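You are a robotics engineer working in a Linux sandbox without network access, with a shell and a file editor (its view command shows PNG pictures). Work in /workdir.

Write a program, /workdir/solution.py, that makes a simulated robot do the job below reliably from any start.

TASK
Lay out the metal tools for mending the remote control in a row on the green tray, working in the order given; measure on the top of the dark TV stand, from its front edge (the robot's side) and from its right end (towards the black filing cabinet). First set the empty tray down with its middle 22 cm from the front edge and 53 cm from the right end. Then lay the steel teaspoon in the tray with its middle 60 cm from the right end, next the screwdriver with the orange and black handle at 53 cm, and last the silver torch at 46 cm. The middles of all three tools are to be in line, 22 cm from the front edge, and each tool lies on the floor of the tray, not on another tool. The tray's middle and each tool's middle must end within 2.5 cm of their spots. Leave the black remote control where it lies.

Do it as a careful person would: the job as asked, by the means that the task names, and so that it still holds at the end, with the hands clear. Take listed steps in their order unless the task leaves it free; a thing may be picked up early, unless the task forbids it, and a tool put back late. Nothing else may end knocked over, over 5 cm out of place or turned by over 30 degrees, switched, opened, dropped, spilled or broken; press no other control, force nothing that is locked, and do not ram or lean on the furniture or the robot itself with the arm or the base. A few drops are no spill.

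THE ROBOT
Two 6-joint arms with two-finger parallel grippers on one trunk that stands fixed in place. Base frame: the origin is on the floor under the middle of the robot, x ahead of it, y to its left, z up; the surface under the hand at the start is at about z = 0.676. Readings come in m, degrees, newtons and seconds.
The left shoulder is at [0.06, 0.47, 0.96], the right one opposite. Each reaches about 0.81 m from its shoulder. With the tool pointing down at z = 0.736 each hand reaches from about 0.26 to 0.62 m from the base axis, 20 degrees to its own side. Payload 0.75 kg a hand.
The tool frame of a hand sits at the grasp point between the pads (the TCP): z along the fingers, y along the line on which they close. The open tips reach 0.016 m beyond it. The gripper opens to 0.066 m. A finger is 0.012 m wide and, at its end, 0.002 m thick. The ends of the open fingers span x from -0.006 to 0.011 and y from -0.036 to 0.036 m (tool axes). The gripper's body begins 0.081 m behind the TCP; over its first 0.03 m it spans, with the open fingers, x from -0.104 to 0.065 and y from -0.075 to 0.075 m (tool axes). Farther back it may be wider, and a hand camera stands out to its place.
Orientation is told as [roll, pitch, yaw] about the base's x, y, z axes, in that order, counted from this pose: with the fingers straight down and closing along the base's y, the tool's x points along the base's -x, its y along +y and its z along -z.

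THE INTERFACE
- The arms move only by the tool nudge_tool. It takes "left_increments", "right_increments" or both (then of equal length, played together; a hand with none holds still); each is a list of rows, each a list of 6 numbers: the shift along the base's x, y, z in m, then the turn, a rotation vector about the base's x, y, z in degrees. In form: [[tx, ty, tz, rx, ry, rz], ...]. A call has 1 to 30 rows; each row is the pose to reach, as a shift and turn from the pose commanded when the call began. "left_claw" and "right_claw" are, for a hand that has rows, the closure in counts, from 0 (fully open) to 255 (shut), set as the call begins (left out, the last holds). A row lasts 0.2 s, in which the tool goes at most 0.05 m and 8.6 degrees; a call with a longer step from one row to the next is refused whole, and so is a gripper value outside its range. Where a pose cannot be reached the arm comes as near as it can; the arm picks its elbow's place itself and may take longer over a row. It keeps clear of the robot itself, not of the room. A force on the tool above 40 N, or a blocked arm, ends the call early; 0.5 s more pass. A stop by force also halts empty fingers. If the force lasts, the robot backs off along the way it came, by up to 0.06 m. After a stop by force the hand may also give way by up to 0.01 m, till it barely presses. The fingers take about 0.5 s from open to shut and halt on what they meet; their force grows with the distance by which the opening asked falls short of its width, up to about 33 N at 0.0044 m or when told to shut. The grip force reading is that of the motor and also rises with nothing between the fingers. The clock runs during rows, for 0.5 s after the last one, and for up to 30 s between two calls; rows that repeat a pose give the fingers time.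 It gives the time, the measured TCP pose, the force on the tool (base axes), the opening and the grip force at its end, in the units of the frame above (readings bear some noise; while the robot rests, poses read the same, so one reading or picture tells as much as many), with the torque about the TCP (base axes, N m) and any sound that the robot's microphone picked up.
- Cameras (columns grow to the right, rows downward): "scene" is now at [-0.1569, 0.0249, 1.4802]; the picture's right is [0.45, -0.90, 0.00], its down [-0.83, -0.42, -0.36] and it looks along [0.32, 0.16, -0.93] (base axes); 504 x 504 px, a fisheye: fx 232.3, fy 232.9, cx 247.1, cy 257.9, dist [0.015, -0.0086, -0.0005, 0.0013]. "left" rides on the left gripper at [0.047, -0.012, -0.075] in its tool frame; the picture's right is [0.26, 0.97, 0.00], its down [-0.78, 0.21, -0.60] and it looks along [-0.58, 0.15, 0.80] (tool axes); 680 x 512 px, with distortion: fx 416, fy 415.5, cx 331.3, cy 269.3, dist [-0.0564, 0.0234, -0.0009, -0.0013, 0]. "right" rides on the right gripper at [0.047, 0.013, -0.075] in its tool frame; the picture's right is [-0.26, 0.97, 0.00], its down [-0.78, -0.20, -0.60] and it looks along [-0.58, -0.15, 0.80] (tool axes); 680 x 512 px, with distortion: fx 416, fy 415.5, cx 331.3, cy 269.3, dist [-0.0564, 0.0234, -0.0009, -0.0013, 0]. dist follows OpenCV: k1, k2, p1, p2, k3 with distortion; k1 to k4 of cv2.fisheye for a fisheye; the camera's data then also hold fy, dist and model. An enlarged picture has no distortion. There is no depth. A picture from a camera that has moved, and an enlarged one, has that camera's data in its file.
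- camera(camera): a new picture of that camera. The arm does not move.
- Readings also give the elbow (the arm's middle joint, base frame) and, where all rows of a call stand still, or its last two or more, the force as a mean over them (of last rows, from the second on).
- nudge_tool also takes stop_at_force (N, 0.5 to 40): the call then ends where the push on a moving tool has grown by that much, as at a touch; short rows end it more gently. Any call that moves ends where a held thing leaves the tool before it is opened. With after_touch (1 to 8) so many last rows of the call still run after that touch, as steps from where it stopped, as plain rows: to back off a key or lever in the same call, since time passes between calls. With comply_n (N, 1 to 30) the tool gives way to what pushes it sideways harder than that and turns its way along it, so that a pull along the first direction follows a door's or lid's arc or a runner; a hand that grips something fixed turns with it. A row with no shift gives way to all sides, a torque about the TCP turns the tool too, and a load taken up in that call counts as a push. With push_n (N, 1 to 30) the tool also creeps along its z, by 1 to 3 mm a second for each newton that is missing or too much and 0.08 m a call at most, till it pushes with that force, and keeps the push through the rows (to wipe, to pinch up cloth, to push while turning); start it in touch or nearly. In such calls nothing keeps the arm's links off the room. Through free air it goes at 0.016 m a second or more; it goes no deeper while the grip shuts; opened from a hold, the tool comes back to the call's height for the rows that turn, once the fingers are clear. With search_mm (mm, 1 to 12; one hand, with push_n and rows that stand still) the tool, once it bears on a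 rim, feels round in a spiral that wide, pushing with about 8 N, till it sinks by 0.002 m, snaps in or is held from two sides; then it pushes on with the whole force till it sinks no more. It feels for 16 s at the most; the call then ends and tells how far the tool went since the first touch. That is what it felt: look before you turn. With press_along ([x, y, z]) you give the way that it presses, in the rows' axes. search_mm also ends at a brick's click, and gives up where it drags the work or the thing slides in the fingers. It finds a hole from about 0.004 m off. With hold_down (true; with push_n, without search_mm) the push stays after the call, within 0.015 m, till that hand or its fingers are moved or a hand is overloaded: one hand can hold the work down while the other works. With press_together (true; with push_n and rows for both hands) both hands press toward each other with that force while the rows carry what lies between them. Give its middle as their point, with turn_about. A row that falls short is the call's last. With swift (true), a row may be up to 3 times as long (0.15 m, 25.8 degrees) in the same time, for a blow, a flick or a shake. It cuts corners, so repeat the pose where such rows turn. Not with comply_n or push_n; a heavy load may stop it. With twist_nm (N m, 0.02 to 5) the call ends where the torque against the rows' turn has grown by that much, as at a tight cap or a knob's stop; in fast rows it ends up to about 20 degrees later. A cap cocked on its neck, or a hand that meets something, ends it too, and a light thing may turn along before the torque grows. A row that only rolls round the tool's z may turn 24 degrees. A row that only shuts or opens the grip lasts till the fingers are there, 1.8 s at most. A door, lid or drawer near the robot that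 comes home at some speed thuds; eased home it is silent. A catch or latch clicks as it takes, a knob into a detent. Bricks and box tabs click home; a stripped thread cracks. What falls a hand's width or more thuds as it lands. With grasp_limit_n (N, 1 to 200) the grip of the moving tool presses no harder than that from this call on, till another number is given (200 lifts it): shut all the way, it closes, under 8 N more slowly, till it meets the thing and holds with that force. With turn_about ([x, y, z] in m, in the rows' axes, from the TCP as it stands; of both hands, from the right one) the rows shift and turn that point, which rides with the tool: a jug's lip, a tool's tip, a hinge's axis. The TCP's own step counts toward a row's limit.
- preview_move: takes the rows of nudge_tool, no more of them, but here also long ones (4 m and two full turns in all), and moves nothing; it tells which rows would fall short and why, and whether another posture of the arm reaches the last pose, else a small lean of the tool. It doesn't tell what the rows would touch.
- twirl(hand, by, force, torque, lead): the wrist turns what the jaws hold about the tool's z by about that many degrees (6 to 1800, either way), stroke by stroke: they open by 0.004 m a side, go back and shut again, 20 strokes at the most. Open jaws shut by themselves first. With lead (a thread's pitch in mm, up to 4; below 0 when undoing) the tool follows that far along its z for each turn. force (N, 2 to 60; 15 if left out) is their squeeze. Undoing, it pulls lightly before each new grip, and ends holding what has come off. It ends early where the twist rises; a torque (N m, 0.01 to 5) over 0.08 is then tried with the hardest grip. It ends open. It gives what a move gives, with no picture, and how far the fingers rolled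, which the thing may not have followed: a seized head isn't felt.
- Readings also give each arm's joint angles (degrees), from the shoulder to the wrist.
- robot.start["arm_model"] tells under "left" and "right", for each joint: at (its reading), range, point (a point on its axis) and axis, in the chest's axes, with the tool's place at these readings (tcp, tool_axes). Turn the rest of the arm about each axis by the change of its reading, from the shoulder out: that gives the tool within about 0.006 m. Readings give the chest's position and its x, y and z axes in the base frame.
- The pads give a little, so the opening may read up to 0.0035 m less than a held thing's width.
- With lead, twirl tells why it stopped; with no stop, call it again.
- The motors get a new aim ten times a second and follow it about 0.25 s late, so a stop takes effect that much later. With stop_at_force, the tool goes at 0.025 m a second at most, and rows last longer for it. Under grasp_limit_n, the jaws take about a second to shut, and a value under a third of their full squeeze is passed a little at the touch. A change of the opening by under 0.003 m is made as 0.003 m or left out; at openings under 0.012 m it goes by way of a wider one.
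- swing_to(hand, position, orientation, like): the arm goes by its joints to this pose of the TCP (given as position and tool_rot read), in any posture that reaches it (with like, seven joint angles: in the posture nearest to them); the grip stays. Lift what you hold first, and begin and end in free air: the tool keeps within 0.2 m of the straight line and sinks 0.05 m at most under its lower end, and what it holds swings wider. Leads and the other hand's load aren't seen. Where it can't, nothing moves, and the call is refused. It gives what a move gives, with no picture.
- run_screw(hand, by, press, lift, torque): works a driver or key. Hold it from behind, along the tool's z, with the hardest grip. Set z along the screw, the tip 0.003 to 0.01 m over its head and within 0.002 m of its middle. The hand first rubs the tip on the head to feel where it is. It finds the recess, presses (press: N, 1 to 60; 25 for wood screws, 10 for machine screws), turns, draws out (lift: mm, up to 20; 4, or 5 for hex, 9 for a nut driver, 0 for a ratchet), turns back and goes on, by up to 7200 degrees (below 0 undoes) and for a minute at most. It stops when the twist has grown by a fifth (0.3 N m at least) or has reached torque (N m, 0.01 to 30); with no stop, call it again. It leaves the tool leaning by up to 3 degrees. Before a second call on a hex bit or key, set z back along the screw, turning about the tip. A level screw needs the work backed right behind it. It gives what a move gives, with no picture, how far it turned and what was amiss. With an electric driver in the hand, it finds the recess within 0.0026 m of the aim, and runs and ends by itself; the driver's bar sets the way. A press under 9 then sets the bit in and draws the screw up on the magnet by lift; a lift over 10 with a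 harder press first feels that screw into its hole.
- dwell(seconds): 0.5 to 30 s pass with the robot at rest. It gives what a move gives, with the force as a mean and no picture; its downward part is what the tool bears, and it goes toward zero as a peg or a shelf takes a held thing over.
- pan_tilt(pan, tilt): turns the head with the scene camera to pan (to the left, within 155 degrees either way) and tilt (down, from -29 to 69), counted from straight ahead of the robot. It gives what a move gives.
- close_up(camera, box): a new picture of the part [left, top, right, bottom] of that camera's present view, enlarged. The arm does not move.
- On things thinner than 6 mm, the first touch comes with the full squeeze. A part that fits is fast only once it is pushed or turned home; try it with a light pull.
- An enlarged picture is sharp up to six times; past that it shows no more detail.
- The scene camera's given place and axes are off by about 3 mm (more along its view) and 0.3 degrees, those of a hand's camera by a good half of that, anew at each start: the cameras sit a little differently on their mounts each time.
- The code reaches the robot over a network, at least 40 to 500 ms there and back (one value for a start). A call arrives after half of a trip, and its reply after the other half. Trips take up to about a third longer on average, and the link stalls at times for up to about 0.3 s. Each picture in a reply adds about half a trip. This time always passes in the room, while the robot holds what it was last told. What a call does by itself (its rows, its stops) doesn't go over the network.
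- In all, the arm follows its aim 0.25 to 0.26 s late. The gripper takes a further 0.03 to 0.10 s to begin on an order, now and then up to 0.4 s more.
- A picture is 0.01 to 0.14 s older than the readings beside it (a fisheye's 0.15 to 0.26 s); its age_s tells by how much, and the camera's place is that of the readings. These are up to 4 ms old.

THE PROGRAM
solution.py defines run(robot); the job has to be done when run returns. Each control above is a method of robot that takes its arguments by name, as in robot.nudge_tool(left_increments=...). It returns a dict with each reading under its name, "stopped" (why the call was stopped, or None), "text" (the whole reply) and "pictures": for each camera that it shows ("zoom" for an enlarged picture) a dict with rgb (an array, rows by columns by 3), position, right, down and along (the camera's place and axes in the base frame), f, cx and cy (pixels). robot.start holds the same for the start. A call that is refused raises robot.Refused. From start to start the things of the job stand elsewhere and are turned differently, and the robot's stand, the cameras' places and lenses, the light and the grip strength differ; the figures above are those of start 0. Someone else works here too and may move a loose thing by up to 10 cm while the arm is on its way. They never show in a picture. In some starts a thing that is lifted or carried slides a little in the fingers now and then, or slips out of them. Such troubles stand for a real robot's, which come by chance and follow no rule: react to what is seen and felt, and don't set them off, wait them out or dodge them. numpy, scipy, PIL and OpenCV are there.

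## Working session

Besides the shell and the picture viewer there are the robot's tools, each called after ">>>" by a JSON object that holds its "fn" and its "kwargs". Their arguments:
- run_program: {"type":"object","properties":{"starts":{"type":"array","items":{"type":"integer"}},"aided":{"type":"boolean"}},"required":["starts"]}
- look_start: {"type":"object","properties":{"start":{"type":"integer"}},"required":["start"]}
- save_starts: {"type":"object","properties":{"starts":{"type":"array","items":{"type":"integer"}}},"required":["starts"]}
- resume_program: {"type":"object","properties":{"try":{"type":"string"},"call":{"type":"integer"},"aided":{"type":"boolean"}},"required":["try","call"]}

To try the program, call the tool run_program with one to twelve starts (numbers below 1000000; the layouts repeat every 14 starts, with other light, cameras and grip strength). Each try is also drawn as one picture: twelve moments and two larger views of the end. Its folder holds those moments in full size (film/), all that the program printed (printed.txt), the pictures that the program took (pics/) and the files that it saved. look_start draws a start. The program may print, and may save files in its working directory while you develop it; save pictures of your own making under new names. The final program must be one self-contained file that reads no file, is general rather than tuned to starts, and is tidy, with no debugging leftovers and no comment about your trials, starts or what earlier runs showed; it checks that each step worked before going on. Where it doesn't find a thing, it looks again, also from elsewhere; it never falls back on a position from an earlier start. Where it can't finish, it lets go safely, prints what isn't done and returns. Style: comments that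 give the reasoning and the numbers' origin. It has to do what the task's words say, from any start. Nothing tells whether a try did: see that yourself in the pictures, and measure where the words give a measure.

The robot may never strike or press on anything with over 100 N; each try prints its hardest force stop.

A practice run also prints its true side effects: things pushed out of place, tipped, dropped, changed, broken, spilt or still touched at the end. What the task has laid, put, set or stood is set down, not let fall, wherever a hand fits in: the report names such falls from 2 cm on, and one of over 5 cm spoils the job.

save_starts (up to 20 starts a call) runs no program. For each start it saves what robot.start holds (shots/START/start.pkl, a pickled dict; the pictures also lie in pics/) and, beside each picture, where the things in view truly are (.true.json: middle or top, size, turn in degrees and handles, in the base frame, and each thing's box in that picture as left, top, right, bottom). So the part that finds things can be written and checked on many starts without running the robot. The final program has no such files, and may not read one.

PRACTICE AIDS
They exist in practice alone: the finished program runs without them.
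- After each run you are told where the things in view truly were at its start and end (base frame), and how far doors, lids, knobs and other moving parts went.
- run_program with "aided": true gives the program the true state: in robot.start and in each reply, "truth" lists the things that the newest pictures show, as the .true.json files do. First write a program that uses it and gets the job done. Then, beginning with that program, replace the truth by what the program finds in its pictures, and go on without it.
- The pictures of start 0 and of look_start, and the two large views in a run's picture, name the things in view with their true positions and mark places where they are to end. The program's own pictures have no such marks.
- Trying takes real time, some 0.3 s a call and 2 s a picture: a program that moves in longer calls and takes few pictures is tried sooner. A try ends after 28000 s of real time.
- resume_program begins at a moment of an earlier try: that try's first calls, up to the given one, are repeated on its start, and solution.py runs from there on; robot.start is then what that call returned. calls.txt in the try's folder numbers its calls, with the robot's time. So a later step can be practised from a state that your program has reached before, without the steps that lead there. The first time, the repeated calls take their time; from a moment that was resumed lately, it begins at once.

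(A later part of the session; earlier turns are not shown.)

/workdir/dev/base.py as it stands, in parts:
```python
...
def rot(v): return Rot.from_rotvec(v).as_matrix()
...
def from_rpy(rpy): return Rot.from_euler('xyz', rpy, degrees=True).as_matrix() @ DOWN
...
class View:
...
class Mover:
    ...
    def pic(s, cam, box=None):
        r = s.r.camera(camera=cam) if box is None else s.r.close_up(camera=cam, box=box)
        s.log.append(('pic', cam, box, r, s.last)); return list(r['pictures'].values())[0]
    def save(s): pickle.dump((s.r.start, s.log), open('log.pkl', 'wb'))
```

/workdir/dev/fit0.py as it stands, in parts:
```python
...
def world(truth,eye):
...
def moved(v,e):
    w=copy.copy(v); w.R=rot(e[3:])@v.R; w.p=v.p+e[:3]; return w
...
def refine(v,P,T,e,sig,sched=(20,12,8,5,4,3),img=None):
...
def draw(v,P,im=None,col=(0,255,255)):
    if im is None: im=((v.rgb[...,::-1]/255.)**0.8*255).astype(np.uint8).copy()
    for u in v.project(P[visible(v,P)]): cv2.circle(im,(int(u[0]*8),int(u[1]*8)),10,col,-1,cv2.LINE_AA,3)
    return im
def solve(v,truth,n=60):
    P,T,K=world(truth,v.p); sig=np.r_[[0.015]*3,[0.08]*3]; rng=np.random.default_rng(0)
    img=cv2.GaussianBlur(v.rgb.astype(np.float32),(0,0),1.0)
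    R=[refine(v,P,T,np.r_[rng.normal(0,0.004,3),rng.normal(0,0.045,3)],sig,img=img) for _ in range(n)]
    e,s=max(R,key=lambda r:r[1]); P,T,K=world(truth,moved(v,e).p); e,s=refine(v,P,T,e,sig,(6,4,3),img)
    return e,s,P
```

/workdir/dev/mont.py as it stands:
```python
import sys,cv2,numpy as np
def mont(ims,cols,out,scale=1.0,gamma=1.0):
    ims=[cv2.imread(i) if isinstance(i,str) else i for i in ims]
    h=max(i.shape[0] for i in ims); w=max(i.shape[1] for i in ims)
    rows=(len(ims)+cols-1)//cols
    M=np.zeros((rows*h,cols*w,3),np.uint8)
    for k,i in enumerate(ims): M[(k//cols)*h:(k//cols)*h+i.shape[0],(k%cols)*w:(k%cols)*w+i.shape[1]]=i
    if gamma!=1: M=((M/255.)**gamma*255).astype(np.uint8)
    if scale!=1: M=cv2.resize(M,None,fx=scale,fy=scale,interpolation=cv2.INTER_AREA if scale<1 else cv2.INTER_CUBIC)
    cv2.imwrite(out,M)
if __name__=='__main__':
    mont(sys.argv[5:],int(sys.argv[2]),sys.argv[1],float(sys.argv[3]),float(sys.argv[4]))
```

>>> {"fn": "run_program", "kwargs": {"starts": [4], "aided": true}}

```text
start 4: the program ran to its end; ended at 84 s after 75 calls; force stops 2, the hardest at 64 N; side effects: none; picture: runs/006_start4/film.png
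truly, at the start (base frame, m): tent peg tray middle [0.457, 0.28, 0.696], turned 0.0 degrees; tv stand top top [0.473, -0.021, 0.676], turned -90.0 degrees; teaspoon middle [0.345, -0.154, 0.683], turned -90.0 degrees; cross screwdriver middle [0.608, -0.193, 0.691], turned 0.0 degrees; torch middle [0.498, -0.325, 0.698], turned 0.0 degrees; remote control middle [0.515, -0.44, 0.685], turned -90.0 degrees
truly, at the end (base frame, m): tent peg tray middle [0.514, 0.227, 0.696], turned 0.0 degrees; tv stand top top [0.473, -0.021, 0.676], turned -90.0 degrees; teaspoon middle [0.341, -0.155, 0.683], turned -87.0 degrees; cross screwdriver middle [0.607, -0.195, 0.691], turned 1.0 degrees; torch middle [0.496, -0.328, 0.698], turned 1.0 degrees; remote control middle [0.515, -0.44, 0.685], turned -90.0 degrees; exercise ball middle [0.47, 0.687, 0.894], turned -90.0 degrees; plastic table top middle [0.796, -0.462, 0.6], turned -90.0 degrees
.4 -0.8] got [0.536, -0.2034, 0.777] [1.8, 5.5, -0.9] F [0.9, -0.4, -9.0] op 0.031 32.7 None
   TRUTH [{'centre': [0.603, -0.2, 0.761], 'yaw': 2.0, 'tilt': 9, 'foot_top_z': [0.739, 0.783]}]
right cmd [ 0.5436 -0.1984  0.6904] [ 3.3  1.4 -0.8] got [0.5402, -0.2018, 0.7049] [2.7, 3.4, -1.2] F [-22.8, -11.5, 10.0] op 0.031 32.7 None
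   TRUTH [{'centre': [0.607, -0.197, 0.692], 'yaw': 2.0, 'tilt': 10, 'foot_top_z': [0.674, 0.71]}]
right cmd [ 0.5436 -0.1984  0.6904] [ 3.3  1.4 -0.8] got [0.5422, -0.201, 0.704] [2.9, 2.9, -1.2] F [-7.2, -4.4, 6.6] op 0.0561 0.0 None
right cmd [ 0.5436 -0.1984  0.8404] [ 3.3  1.4 -0.8] got [0.5384, -0.2028, 0.8272] [1.7, 5.2, -1.2] F [0.6, -1.0, -8.7] op 0.0561 0.1 None
   TRUTH [{'centre': [0.607, -0.195, 0.691], 'yaw': 1.0, 'tilt': 0, 'foot_top_z': [0.676, 0.707]}]
right cmd [ 0.475 -0.326  0.89 ] [0. 0. 0.] got [0.4766, -0.3247, 0.8927] [-0.4, 3.2, -0.1] F [19.6, 7.1, -0.6] op 0.066 0.0 None
cal 107.88567021513731 [5.35738837 3.58986388 1.22461737] [-3.36719956 -1.30052912  1.62140214]
right cmd [ 0.4696 -0.3296  0.7488] [ 3.3  1.3 -1.6] got [0.473, -0.3274, 0.7683] [3.1, 2.4, -1.6] F [4.4, 2.6, 6.2] op 0.0559 0.1 None
right cmd [ 0.4696 -0.3296  0.6888] [ 3.3  1.3 -1.6] got [0.4673, -0.3298, 0.7035] [2.9, 3.2, -1.6] F [-12.6, -3.2, 6.8] op 0.0559 0.0 None
   TRUTH [{'centre': [0.498, -0.325, 0.698], 'yaw': 0.0, 'tilt': 0, 'foot_top_z': [0.676, 0.72]}]
right cmd [ 0.4696 -0.3296  0.6888] [ 3.3  1.3 -1.6] got [0.4682, -0.3297, 0.7037] [3.1, 3.2, -1.6] F [-12.1, -2.6, 7.1] op 0.0291 32.9 None
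   TRUTH [{'centre': [0.499, -0.326, 0.698], 'yaw': 1.0, 'tilt': 0, 'foot_top_z': [0.676, 0.72]}]
right cmd [ 0.4696 -0.3296  0.7888] [ 3.3  1.3 -1.6] got [0.4624, -0.3318, 0.7847] [2.6, 5.1, -1.3] F [6.5, 2.9, -11.0] op 0.0291 33.3 None
   TRUTH [{'centre': [0.493, -0.329, 0.778], 'yaw': 1.0, 'tilt': 2, 'foot_top_z': [0.753, 0.803]}]
right cmd [ 0.4696 -0.3296  0.6888] [ 3.3  1.3 -1.6] got [0.4657, -0.3315, 0.704] [3.0, 3.3, -1.7] F [-8.2, -2.0, 4.8] op 0.0291 32.9 None
   TRUTH [{'centre': [0.496, -0.328, 0.699], 'yaw': 1.0, 'tilt': 0, 'foot_top_z': [0.676, 0.721]}]
right cmd [ 0.4696 -0.3296  0.6888] [ 3.3  1.3 -1.6] got [0.4664, -0.3311, 0.7039] [3.2, 3.2, -1.7] F [-11.0, -3.0, 5.2] op 0.0561 0.0 None
right cmd [ 0.4696 -0.3296  0.8388] [ 3.3  1.3 -1.6] got [0.4648, -0.3313, 0.8366] [2.7, 5.1, -1.6] F [-1.1, -0.5, -9.2] op 0.0561 0.1 None
   TRUTH [{'centre': [0.496, -0.328, 0.698], 'yaw': 1.0, 'tilt': 0, 'foot_top_z': [0.676, 0.72]}]
```

```bash
cd /workdir; cat runs/006_start4/printed.txt | cut -c1-220
```

```text
2.7 [0.3535, 0.3469, 1.0414] [0.6, 1.0, 0.0] None
3.9 [0.3531, -0.3465, 1.0408] [-0.4, 1.2, 0.0] None
left cmd [0.333 0.28  0.846] [  0.   0. -90.] got [0.335, 0.282, 0.8465] [-0.2, 0.2, -89.6] F [3.9, -1.4, 6.7] op 0.066 0.0 None
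cal 168.68152606122186 [5.89514151 4.97475906 7.2875225 ] [-0.57799364  2.63394258 -0.61040638]
left cmd [0.3271 0.275  0.7487] [  2.6   0.6 -89.4] got [0.3273, 0.2746, 0.7491] [2.5, 0.7, -89.4] F [4.9, -2.6, 6.7] op 0.0349 0.2 None
left cmd [0.3271 0.275  0.6887] [  2.6   0.6 -89.4] got [0.3224, 0.2795, 0.6914] [1.9, 1.2, -89.7] F [-12.6, 9.9, 26.9] op 0.0358 2.8 None
left cmd [0.3271 0.275  0.6887] [  2.6   0.6 -89.4] got [0.3058, 0.2796, 0.6916] [-1.3, 2.5, -90.7] F [-16.8, -2.0, 23.3] op 0.0281 0.1 stopped in row 1 (left hand): the force on the tool passed its limit at 64 N (the re
   TRUTH [{'centre': [0.514, 0.227, 0.696], 'yaw': 0.0, 'tilt': 0, 'foot_top_z': [0.676, 0.716]}]
left cmd [0.3271 0.275  0.7187] [  2.6   0.6 -89.4] got [0.3164, 0.2794, 0.7143] [0.5, 2.0, -90.2] F [8.2, -6.8, -13.0] op 0.0306 0.1 None
   TRUTH [{'centre': [0.514, 0.227, 0.696], 'yaw': 0.0, 'tilt': 0, 'foot_top_z': [0.676, 0.716]}]
left cmd [0.3271 0.275  0.7587] [  2.6   0.6 -89.4] got [0.3172, 0.2793, 0.7532] [0.4, 2.2, -90.1] F [7.2, -6.2, -11.8] op 0.0306 0.1 None
   TRUTH [{'centre': [0.514, 0.227, 0.696], 'yaw': 0.0, 'tilt': 0, 'foot_top_z': [0.676, 0.716]}]
left cmd [ 0.3381 -0.005   0.7587] [  2.6   0.6 -89.4] got [0.3334, 0.0037, 0.76] [1.4, 1.9, -90.3] F [-11.9, 22.1, 3.4] op 0.0306 0.0 None
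   TRUTH [{'centre': [0.514, 0.227, 0.696], 'yaw': 0.0, 'tilt': 0, 'foot_top_z': [0.676, 0.716]}]
left cmd [ 0.3381 -0.005   0.6887] [  2.6   0.6 -89.4] got [0.33, 0.0025, 0.6904] [1.1, 2.2, -90.0] F [-11.9, 22.3, 9.1] op 0.0304 0.0 None
   TRUTH [{'centre': [0.514, 0.227, 0.696], 'yaw': 0.0, 'tilt': 0, 'foot_top_z': [0.676, 0.716]}]
left cmd [ 0.3381 -0.005   0.6887] [  2.6   0.6 -89.4] got [0.3289, 0.0019, 0.6905] [1.1, 2.2, -90.0] F [-11.4, 21.1, 9.1] op 0.0343 0.0 None
left cmd [ 0.3381 -0.005   0.8387] [  2.6   0.6 -89.4] got [0.3277, 0.0039, 0.8143] [0.2, 4.3, -89.9] F [-1.2, 2.9, -8.4] op 0.0345 0.0 None
   TRUTH [{'centre': [0.514, 0.227, 0.696], 'yaw': 0.0, 'tilt': 0, 'foot_top_z': [0.676, 0.716]}]
left cmd [0.35 0.35 1.05] [0. 0. 0.] got [0.3428, 0.3521, 1.0426] [0.3, 2.6, -1.0] F [3.3, -2.5, -6.7] op 0.0345 0.0 None
right cmd [ 0.345 -0.135  0.886] [  0.   0. -90.] got [0.3427, -0.1386, 0.8771] [-0.8, -0.2, -90.0] F [-10.4, -12.6, 1.0] op 0.066 0.0 None
cal 143.6349017381085 [5.64571339 0.74622678 4.71102529] [-1.62256956 -1.70813739  1.89729161]
right cmd [ 0.3394 -0.1357  0.7413] [ -1.7   1.6 -91.9] got [0.3412, -0.1356, 0.7376] [-1.8, 1.7, -91.9] F [1.6, 3.0, 5.0] op 0.03 0.1 None
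right cmd [ 0.3394 -0.1357  0.6813] [ -1.7   1.6 -91.9] got [0.3373, -0.1398, 0.693] [-2.7, 1.1, -92.4] F [-3.9, -2.8, 4.0] op 0.0294 0.0 stopped in row 5 (right hand): the force on the tool passed its limit at 51 N (the
   TRUTH [{'centre': [0.345, -0.154, 0.683], 'yaw': -90.0, 'tilt': 0, 'foot_top_z': [0.676, 0.69]}]
right cmd [ 0.3394 -0.1357  0.6813] [ -1.7   1.6 -91.9] got [0.3377, -0.1397, 0.693] [-2.6, 1.2, -92.2] F [-0.8, 0.3, 1.8] op 0.006 32.4 None
   TRUTH [{'centre': [0.338, -0.154, 0.683], 'yaw': -86.0, 'tilt': 14, 'foot_top_z': [0.673, 0.694]}]
right cmd [ 0.3394 -0.1357  0.7813] [ -1.7   1.6 -91.9] got [0.3358, -0.1424, 0.7819] [-3.4, 0.2, -92.3] F [3.5, 3.1, -10.5] op 0.006 32.8 None
   TRUTH [{'centre': [0.337, -0.158, 0.772], 'yaw': -87.0, 'tilt': 13, 'foot_top_z': [0.761, 0.784]}]
right cmd [ 0.3394 -0.1357  0.6813] [ -1.7   1.6 -91.9] got [0.3381, -0.1409, 0.6971] [-2.4, 1.3, -92.2] F [-9.4, -10.2, 6.8] op 0.006 33.0 None
   TRUTH [{'centre': [0.338, -0.156, 0.687], 'yaw': -86.0, 'tilt': 14, 'foot_top_z': [0.676, 0.698]}]
right cmd [ 0.3394 -0.1357  0.6813] [ -1.7   1.6 -91.9] got [0.3396, -0.1397, 0.697] [-2.1, 1.7, -92.2] F [-2.7, -3.5, 4.3] op 0.03 0.0 None
right cmd [ 0.3394 -0.1357  0.8313] [ -1.7   1.6 -91.9] got [0.3357, -0.1425, 0.8292] [-3.4, 0.1, -92.2] F [-0.7, -1.6, -9.2] op 0.03 0.0 None
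   TRUTH [{'centre': [0.341, -0.155, 0.683], 'yaw': -87.0, 'tilt': 13, 'foot_top_z': [0.673, 0.694]}]
right cmd [ 0.551 -0.193  0.89 ] [0. 0. 0.] got [0.55, -0.1942, 0.9025] [-0.4, 1.9, -0.2] F [-25.9, -14.6, -3.1] op 0.066 0.2 None
cal 114.39352304118606 [ 7.38771128  5.39661012 -0.42522867] [-3.29237756 -1.40072349  0.86709601]
right cmd [ 0.5436 -0.1984  0.7504] [ 3.3  1.4 -0.8] got [0.5437, -0.197, 0.768] [2.9, 2.5, -0.7] F [1.7, 1.7, 5.9] op 0.0559 0.0 None
right cmd [ 0.5436 -0.1984  0.6904] [ 3.3  1.4 -0.8] got [0.5404, -0.2018, 0.7044] [2.6, 3.3, -0.8] F [-20.7, -10.2, 6.6] op 0.0559 0.0 None
   TRUTH [{'centre': [0.608, -0.193, 0.691], 'yaw': 0.0, 'tilt': 0, 'foot_top_z': [0.676, 0.707]}]
right cmd [ 0.5436 -0.1984  0.6904] [ 3.3  1.4 -0.8] got [0.5414, -0.2005, 0.705] [3.0, 3.2, -0.7] F [-21.8, -10.2, 7.2] op 0.031 33.1 None
   TRUTH [{'centre': [0.608, -0.195, 0.692], 'yaw': 2.0, 'tilt': 10, 'foot_top_z': [0.674, 0.71]}]
right cmd [ 0.5436 -0.1984  0.7904] [ 3.3  1.4 -0.8] got [0.536, -0.2034, 0.777] [1.8, 5.5, -0.9] F [0.9, -0.4, -9.0] op 0.031 32.7 None
   TRUTH [{'centre': [0.603, -0.2, 0.761], 'yaw': 2.0, 'tilt': 9, 'foot_top_z': [0.739, 0.783]}]
right cmd [ 0.5436 -0.1984  0.6904] [ 3.3  1.4 -0.8] got [0.5402, -0.2018, 0.7049] [2.7, 3.4, -1.2] F [-22.8, -11.5, 10.0] op 0.031 32.7 None
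   TRUTH [{'centre': [0.607, -0.197, 0.692], 'yaw': 2.0, 'tilt': 10, 'foot_top_z': [0.674, 0.71]}]
right cmd [ 0.5436 -0.1984  0.6904] [ 3.3  1.4 -0.8] got [0.5422, -0.201, 0.704] [2.9, 2.9, -1.2] F [-7.2, -4.4, 6.6] op 0.0561 0.0 None
right cmd [ 0.5436 -0.1984  0.8404] [ 3.3  1.4 -0.8] got [0.5384, -0.2028, 0.8272] [1.7, 5.2, -1.2] F [0.6, -1.0, -8.7] op 0.0561 0.1 None
   TRUTH [{'centre': [0.607, -0.195, 0.691], 'yaw': 1.0, 'tilt': 0, 'foot_top_z': [0.676, 0.707]}]
right cmd [ 0.475 -0.326  0.89 ] [0. 0. 0.] got [0.4766, -0.3247, 0.8927] [-0.4, 3.2, -0.1] F [19.6, 7.1, -0.6] op 0.066 0.0 None
cal 107.88567021513731 [5.35738837 3.58986388 1.22461737] [-3.36719956 -1.30052912  1.62140214]
right cmd [ 0.4696 -0.3296  0.7488] [ 3.3  1.3 -1.6] got [0.473, -0.3274, 0.7683] [3.1, 2.4, -1.6] F [4.4, 2.6, 6.2] op 0.0559 0.1 None
right cmd [ 0.4696 -0.3296  0.6888] [ 3.3  1.3 -1.6] got [0.4673, -0.3298, 0.7035] [2.9, 3.2, -1.6] F [-12.6, -3.2, 6.8] op 0.0559 0.0 None
   TRUTH [{'centre': [0.498, -0.325, 0.698], 'yaw': 0.0, 'tilt': 0, 'foot_top_z': [0.676, 0.72]}]
right cmd [ 0.4696 -0.3296  0.6888] [ 3.3  1.3 -1.6] got [0.4682, -0.3297, 0.7037] [3.1, 3.2, -1.6] F [-12.1, -2.6, 7.1] op 0.0291 32.9 None
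   TRUTH [{'centre': [0.499, -0.326, 0.698], 'yaw': 1.0, 'tilt': 0, 'foot_top_z': [0.676, 0.72]}]
right cmd [ 0.4696 -0.3296  0.7888] [ 3.3  1.3 -1.6] got [0.4624, -0.3318, 0.7847] [2.6, 5.1, -1.3] F [6.5, 2.9, -11.0] op 0.0291 33.3 None
   TRUTH [{'centre': [0.493, -0.329, 0.778], 'yaw': 1.0, 'tilt': 2, 'foot_top_z': [0.753, 0.803]}]
right cmd [ 0.4696 -0.3296  0.6888] [ 3.3  1.3 -1.6] got [0.4657, -0.3315, 0.704] [3.0, 3.3, -1.7] F [-8.2, -2.0, 4.8] op 0.0291 32.9 None
   TRUTH [{'centre': [0.496, -0.328, 0.699], 'yaw': 1.0, 'tilt': 0, 'foot_top_z': [0.676, 0.721]}]
right cmd [ 0.4696 -0.3296  0.6888] [ 3.3  1.3 -1.6] got [0.4664, -0.3311, 0.7039] [3.2, 3.2, -1.7] F [-11.0, -3.0, 5.2] op 0.0561 0.0 None
right cmd [ 0.4696 -0.3296  0.8388] [ 3.3  1.3 -1.6] got [0.4648, -0.3313, 0.8366] [2.7, 5.1, -1.6] F [-1.1, -0.5, -9.2] op 0.0561 0.1 None
   TRUTH [{'centre': [0.496, -0.328, 0.698], 'yaw': 1.0, 'tilt': 0, 'foot_top_z': [0.676, 0.72]}]
```

```bash
cd /workdir/dev; cat > t11.py <<'EOF'
from fit0 import *
from mont import mont
np.set_printoptions(linewidth=200,suppress=True,precision=2)
st,log=pickle.load(open('../runs/006_start4/log.pkl','rb'))
T={t['name']:t for t in st['truth']}; ims=[]
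for l in log:
    if l[0]!='pic': continue
    T.update({t['name']:t for t in l[3]['truth']})
    if l[1]=='scene': continue
    v=View(list(l[3]['pictures'].values())[0]); h=l[1]
    e,s,P=solve(v,list(T.values()),30); w=moved(v,e)
    tcp=np.array(l[4][h+'_position']); true=w.p+rot(e[3:])@(tcp-v.p)
    print(h,l[4]['t'],tcp*1000,'dtcp',np.round((true-tcp)*1000,1),'rot',np.round(np.degrees(e[3:]),2),round(s),T['tent peg tray']['centre'],np.sqrt(np.diag(np.linalg.inv(refine.H+np.eye(6))))[:3]*1000)
    ims.append(draw(w,P))
mont(ims,4,'../tmp/a.png',0.65)
EOF
python3 t11.py; grep -n "stopped in" ../runs/006_start4/printed.txt | cut -c 100-500
```

```text
left 7.3 [335.  282.  846.5] dtcp [5.9 5.  7.4] rot [-0.58  2.63 -0.61] 169 [0.457, 0.28, 0.696] [0.75 0.92 1.19]
left 10.1 [327.3 274.6 749.1] dtcp [-6.  18.   6.2] rot [-0.41 -3.5   0.06] 36 [0.505, 0.236, 0.696] [0.88 3.52 0.6 ]
left 12.9 [305.8 279.6 691.6] dtcp [12.  -4.4  5.4] rot [-3.4  -2.15  0.58] 9 [0.514, 0.227, 0.696] [143.52 992.67  29.57]
left 16.7 [317.2 279.3 753.2] dtcp [ 0.7 10.5  1.2] rot [-0.85  1.57 -0.14] 28 [0.514, 0.227, 0.696] [21.74 16.9   2.75]
right 34.2 [ 342.7 -138.6  877.1] dtcp [5.7 0.8 4.8] rot [-1.62 -1.71  1.9 ] 144 [0.514, 0.227, 0.696] [1.28 0.84 1.12]
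right 36.9 [ 341.2 -135.6  737.6] dtcp [2.  1.1 2.5] rot [-1.07 -0.39  2.64] 83 [0.514, 0.227, 0.696] [0.97 1.06 1.21]
right 38.6 [ 337.3 -139.8  693. ] dtcp [0.  4.1 3.6] rot [-1.02 -1.62  3.17] 63 [0.514, 0.227, 0.696] [0.92 1.04 1.64]
right 42.5 [ 335.8 -142.4  781.9] dtcp [ 19.5 -10.4  23.5] rot [2.14 0.38 0.62] 61 [0.514, 0.227, 0.696] [0.95 2.35 1.33]
right 52.6 [ 550.  -194.2  902.5] dtcp [ 7.4  5.5 -0.3] rot [-3.29 -1.4   0.87] 114 [0.514, 0.227, 0.696] [2.17 1.66 1.25]
right 55.3 [ 543.7 -197.   768. ] dtcp [3.5 2.7 1. ] rot [-2.37 -1.53  2.28] 95 [0.514, 0.227, 0.696] [0.83 0.6  0.72]
right 57.1 [ 540.4 -201.8  704.4] dtcp [3.  2.6 0.7] rot [-2.27 -1.71  2.78] 75 [0.514, 0.227, 0.696] [0.36 0.42 0.67]
right 61.0 [ 536.  -203.4  777. ] dtcp [ 3.2  1.7 -7. ] rot [-4.9  -3.25 -0.51] 56 [0.514, 0.227, 0.696] [0.85 1.1  0.75]
right 69.5 [ 476.6 -324.7  892.7] dtcp [5.4 3.7 1.3] rot [-3.37 -1.3   1.62] 108 [0.514, 0.227, 0.696] [1.36 1.08 0.84]
right 72.2 [ 473.  -327.4  768.3] dtcp [0.4 3.3 2. ] rot [-2.6  -1.4   2.51] 86 [0.514, 0.227, 0.696] [0.85 0.45 0.76]
right 74.0 [ 467.3 -329.8  703.5] dtcp [-14.3   4.3   7.1] rot [ 1.45 -0.62  2.25] 49 [0.514, 0.227, 0.696] [1.16 0.91 1.12]
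right 77.8 [ 462.4 -331.8  784.7] dtcp [-0.1 17.1 11.4] rot [ 0.85 -0.92  2.9 ] 45 [0.514, 0.227, 0.696] [1.62 0.76 1.52]
7] F [-16.8, -2.0, 23.3] op 0.0281 0.1 stopped in row 1 (left hand): the force on the tool passed its limit at 64 N (the readings are from after the stop); the commanded pose is now the measured one
 -92.4] F [-3.9, -2.8, 4.0] op 0.0294 0.0 stopped in row 5 (right hand): the force on the tool passed its limit at 51 N (the readings are from after the stop); the commanded pose is now the measured one
```

View /workdir/tmp/a.png

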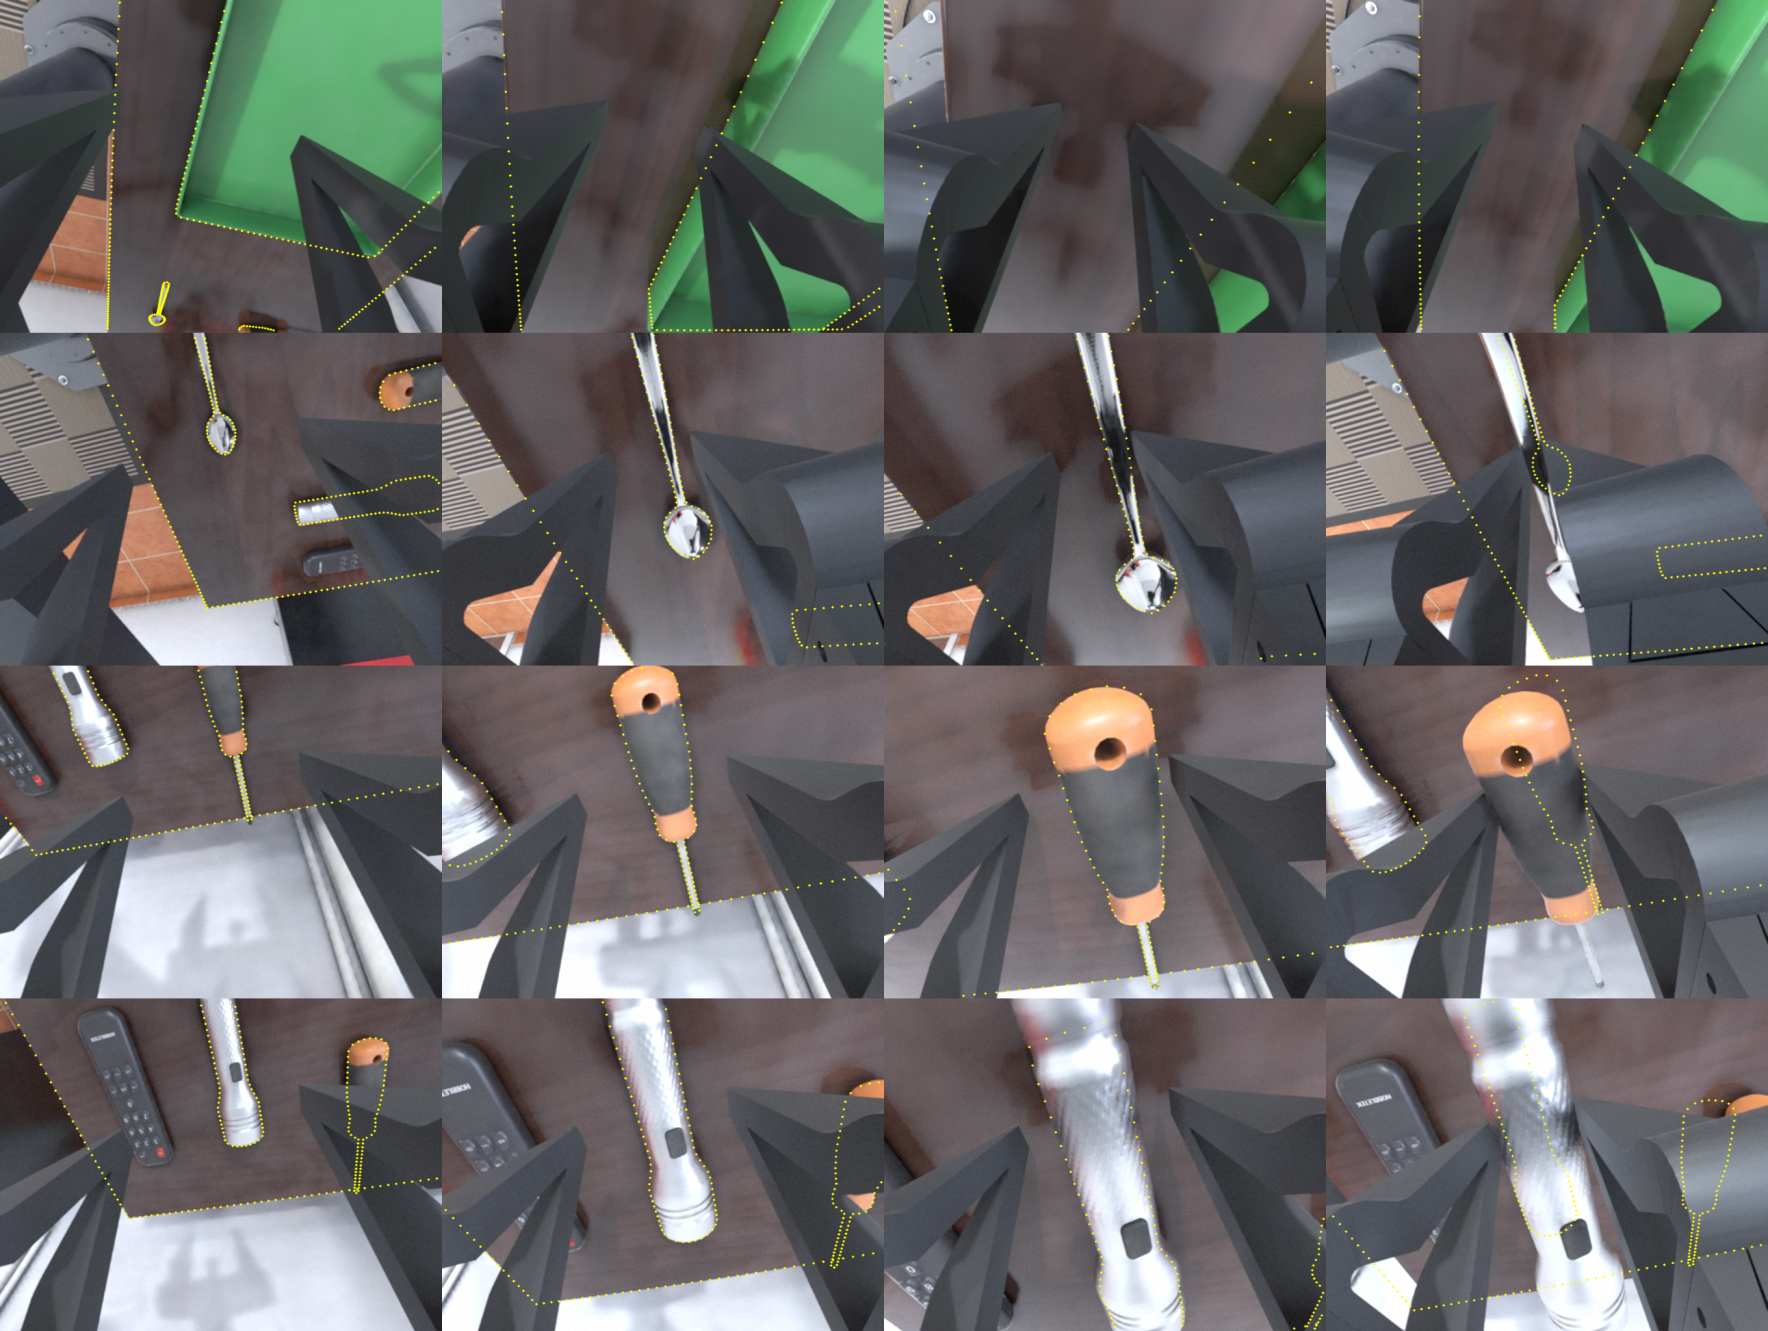

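```bash
cd /workdir/dev; cat > t12.py <<'EOF'
from fit0 import *
from mont import mont
np.set_printoptions(linewidth=200,suppress=True,precision=2)
for run in ('005_start1','005_start6','005_start7','005_start12'):
    st,D=pickle.load(open(f'../tmp/fits_{run}.pkl','rb'))
    for hand in ('left','right'):
        S=[d for d in D if d[0]==hand and d[4]>140]; out=[]
        Ws=[world(st['truth'],moved(d[2],d[3]).p) for d in S]
        for k in (0.97,0.98,0.99,1,1.01,1.02,1.03):
            tot=0
            for (h,r,v,e,s),(P,T,K) in zip(S,Ws):
                w=copy.copy(v); w.f*=k; w.fy*=k
                tot+=refine(w,P,T,e,np.r_[[0.03]*3,[0.15]*3],(10,6,4,3,3))[1]
            out.append(round(tot))
        print(run,hand,len(S),out)
ims=[]
for s in range(12):
    d=pickle.load(open(f'../shots/{s}/start.pkl','rb'))
    im=d['pictures']['left']['rgb'][110:270,140:520,::-1].copy()
    for x in range(0,380,20): cv2.line(im,(x,0),(x,5),(0,255,255))
    for y in range(0,160,20): cv2.line(im,(0,y),(5,y),(0,255,255))
    ims.append(im)
mont(ims,3,'../tmp/a.png',1.3,0.7)
EOF
python3 t12.py
```

```text
005_start1 left 0 [0, 0, 0, 0, 0, 0, 0]
005_start1 right 9 [1708, 1767, 1788, 1791, 1784, 1763, 1704]
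005_start6 left 5 [1048, 1102, 1143, 1164, 1165, 1144, 1088]
005_start6 right 0 [0, 0, 0, 0, 0, 0, 0]
005_start7 left 11 [2381, 2484, 2487, 2486, 2467, 2406, 2253]
005_start7 right 8 [1575, 1594, 1598, 1593, 1577, 1566, 1438]
005_start12 left 3 [603, 725, 740, 741, 734, 722, 703]
005_start12 right 6 [1102, 1108, 1103, 1099, 1093, 1085, 1027]
```

View /workdir/tmp/a.png

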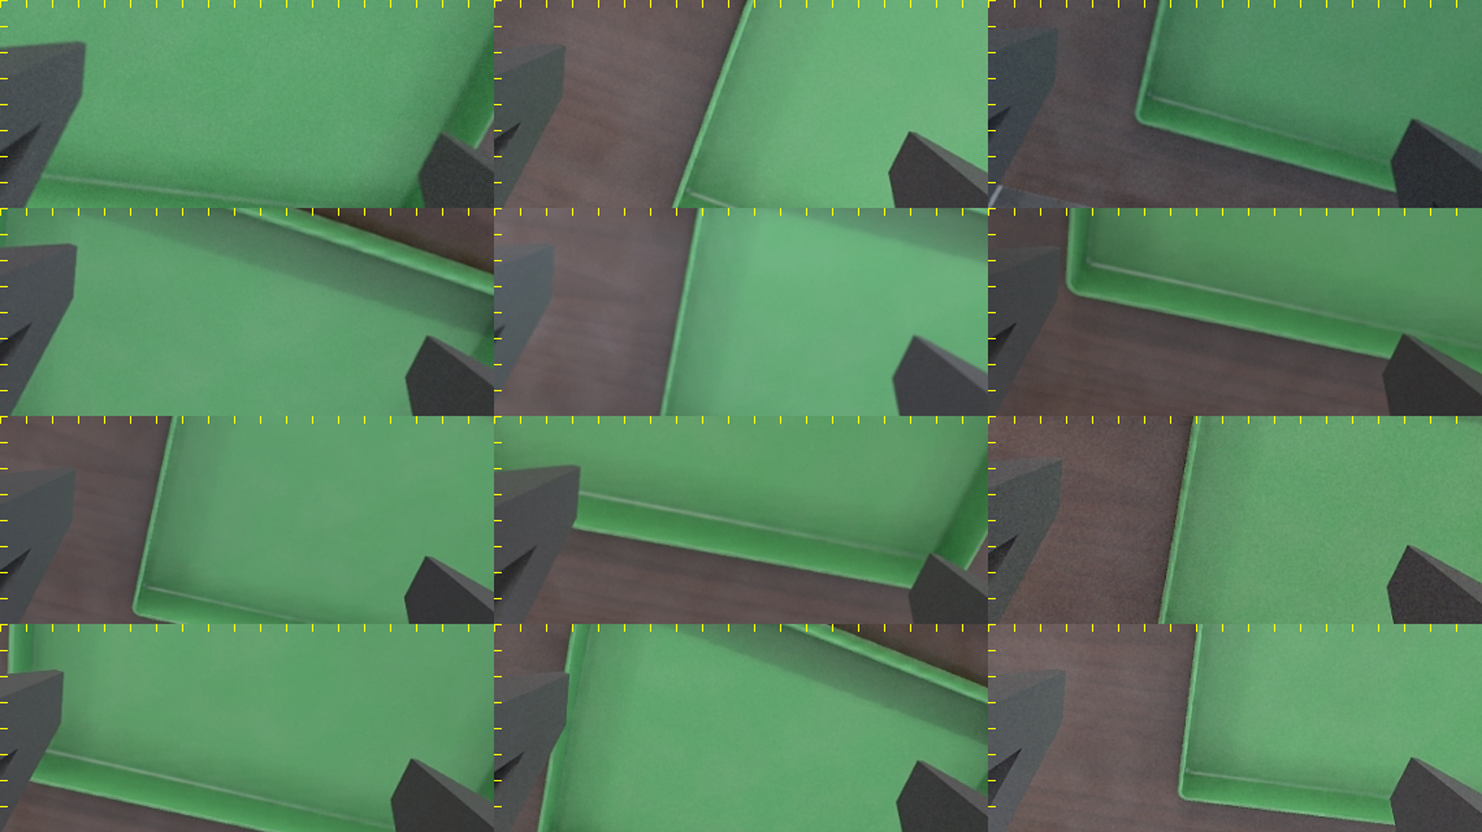

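```bash
cd /workdir/dev; cat > e4.py <<'EOF'
def run(robot):
    m = Mover(robot); truth = robot.start['truth']
    T = {t['name']: t for t in truth}
    robot.pan_tilt(pan=0, tilt=50)
    for h, y in (('left', .3), ('right', -.3)):
        r = robot.swing_to(hand=h, position=[0.45, y, 1.05], orientation=[0,-40,0])
        m.cmd[h] = (np.array([0.45, y, 1.05]), from_rpy([0,-40,0]))
        for claw in (0, 70, 140, 230):
            m.go(h, *m.cmd[h], hold=3, claw=claw); m.pic(h)
        m.go(h, [0.35, y, 1.05], from_rpy([0,0,0]), claw=0)
    err = {}
    def cal(h):
        v = View(m.pic(h)); T.update({t['name']: t for t in m.log[-1][3]['truth']})
        e, s, P = solve(v, list(T.values()), 30)
        err[h] = (e[:3] + np.cross(e[3:], np.array(m.last[h+'_position']) - v.p), e[3:]); print('cal', s, err[h][0]*1000, np.degrees(e[3:]))
    def go(h, p, rpy, **kw):
        r = m.go(h, np.array(p) - err[h][0], rot(-err[h][1]) @ from_rpy(rpy), **kw)
        if r['stopped']: m.cmd[h] = (np.array(r[h+'_position']), from_rpy(r[h+'_tool_rot'])); print(r['stopped'])
    def tell(n, cam=None):
        r = robot.dwell(seconds=.5)
        m.pic('scene', [170,190,330,320])
        T.update({t['name']: t for t in m.log[-1][3]['truth']})
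        print('   TRUTH', [{k: t[k] for k in ('centre','yaw','tilt','foot_top_z')} for t in m.log[-1][3]['truth'] if t['name'] == n], r['left_mean force'], r['left_torque'])
        if cam: m.pic(cam)
    c = np.array(T['tent peg tray']['centre']); g = np.array(T['tv stand top']['top']) + [-.005, .021, 0]
    w = c + [-0.124, 0, 0]
    m.go('left', w + [0,0,.15], from_rpy([0,0,-90]), hold=1); cal('left')
    go('left', w + [0,0,.06], [0,0,-90], hold=10); tell('tent peg tray')
    w = np.array(T['tent peg tray']['centre']) + [-0.124, 0, 0]
    go('left', w + [0,0,.06], [0,0,-90], hold=1); cal('left')
    go('left', w + [0,0,.02], [0,0,-90], hold=1, step=.015, claw=100)
    go('left', w + [0,0,-.02], [0,0,-90], step=.002, stop_at_force=6)
    print('TOUCH tips above floor (mm)', (m.last['left_position'][2] + err['left'][0][2] - .016 - .68) * 1000)
    go('left', w + [0,0,.03], [0,0,-90], hold=1)
    go('left', w + [0,0,.006], [0,0,-90], hold=1, step=.005)
    go('left', w + [0,0,.006], [0,0,-90], hold=3, claw=255); tell('tent peg tray')
    go('left', w + [0,0,.04], [0,0,-90], hold=1, step=.01); tell('tent peg tray')
    go('left', w + [0,0,.08], [0,0,-90], hold=1, step=.01); tell('tent peg tray', 'left')
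    w = np.r_[g[0]-.124, g[1], w[2]]
    go('left', w + [0,0,.08], [0,0,-90], hold=1, step=.02); tell('tent peg tray')
    go('left', w + [0,0,.006], [0,0,-90], hold=1, step=.005); tell('tent peg tray')
    go('left', w + [0,0,.006], [0,0,-90], hold=3, claw=120)
    go('left', w + [0,0,.15], [0,0,-90], hold=1); tell('tent peg tray')
    m.save()
EOF
(cat base.py; grep -v "from base" fit0.py; cat e4.py) > ../solution.py
```

```text
(no output)
```

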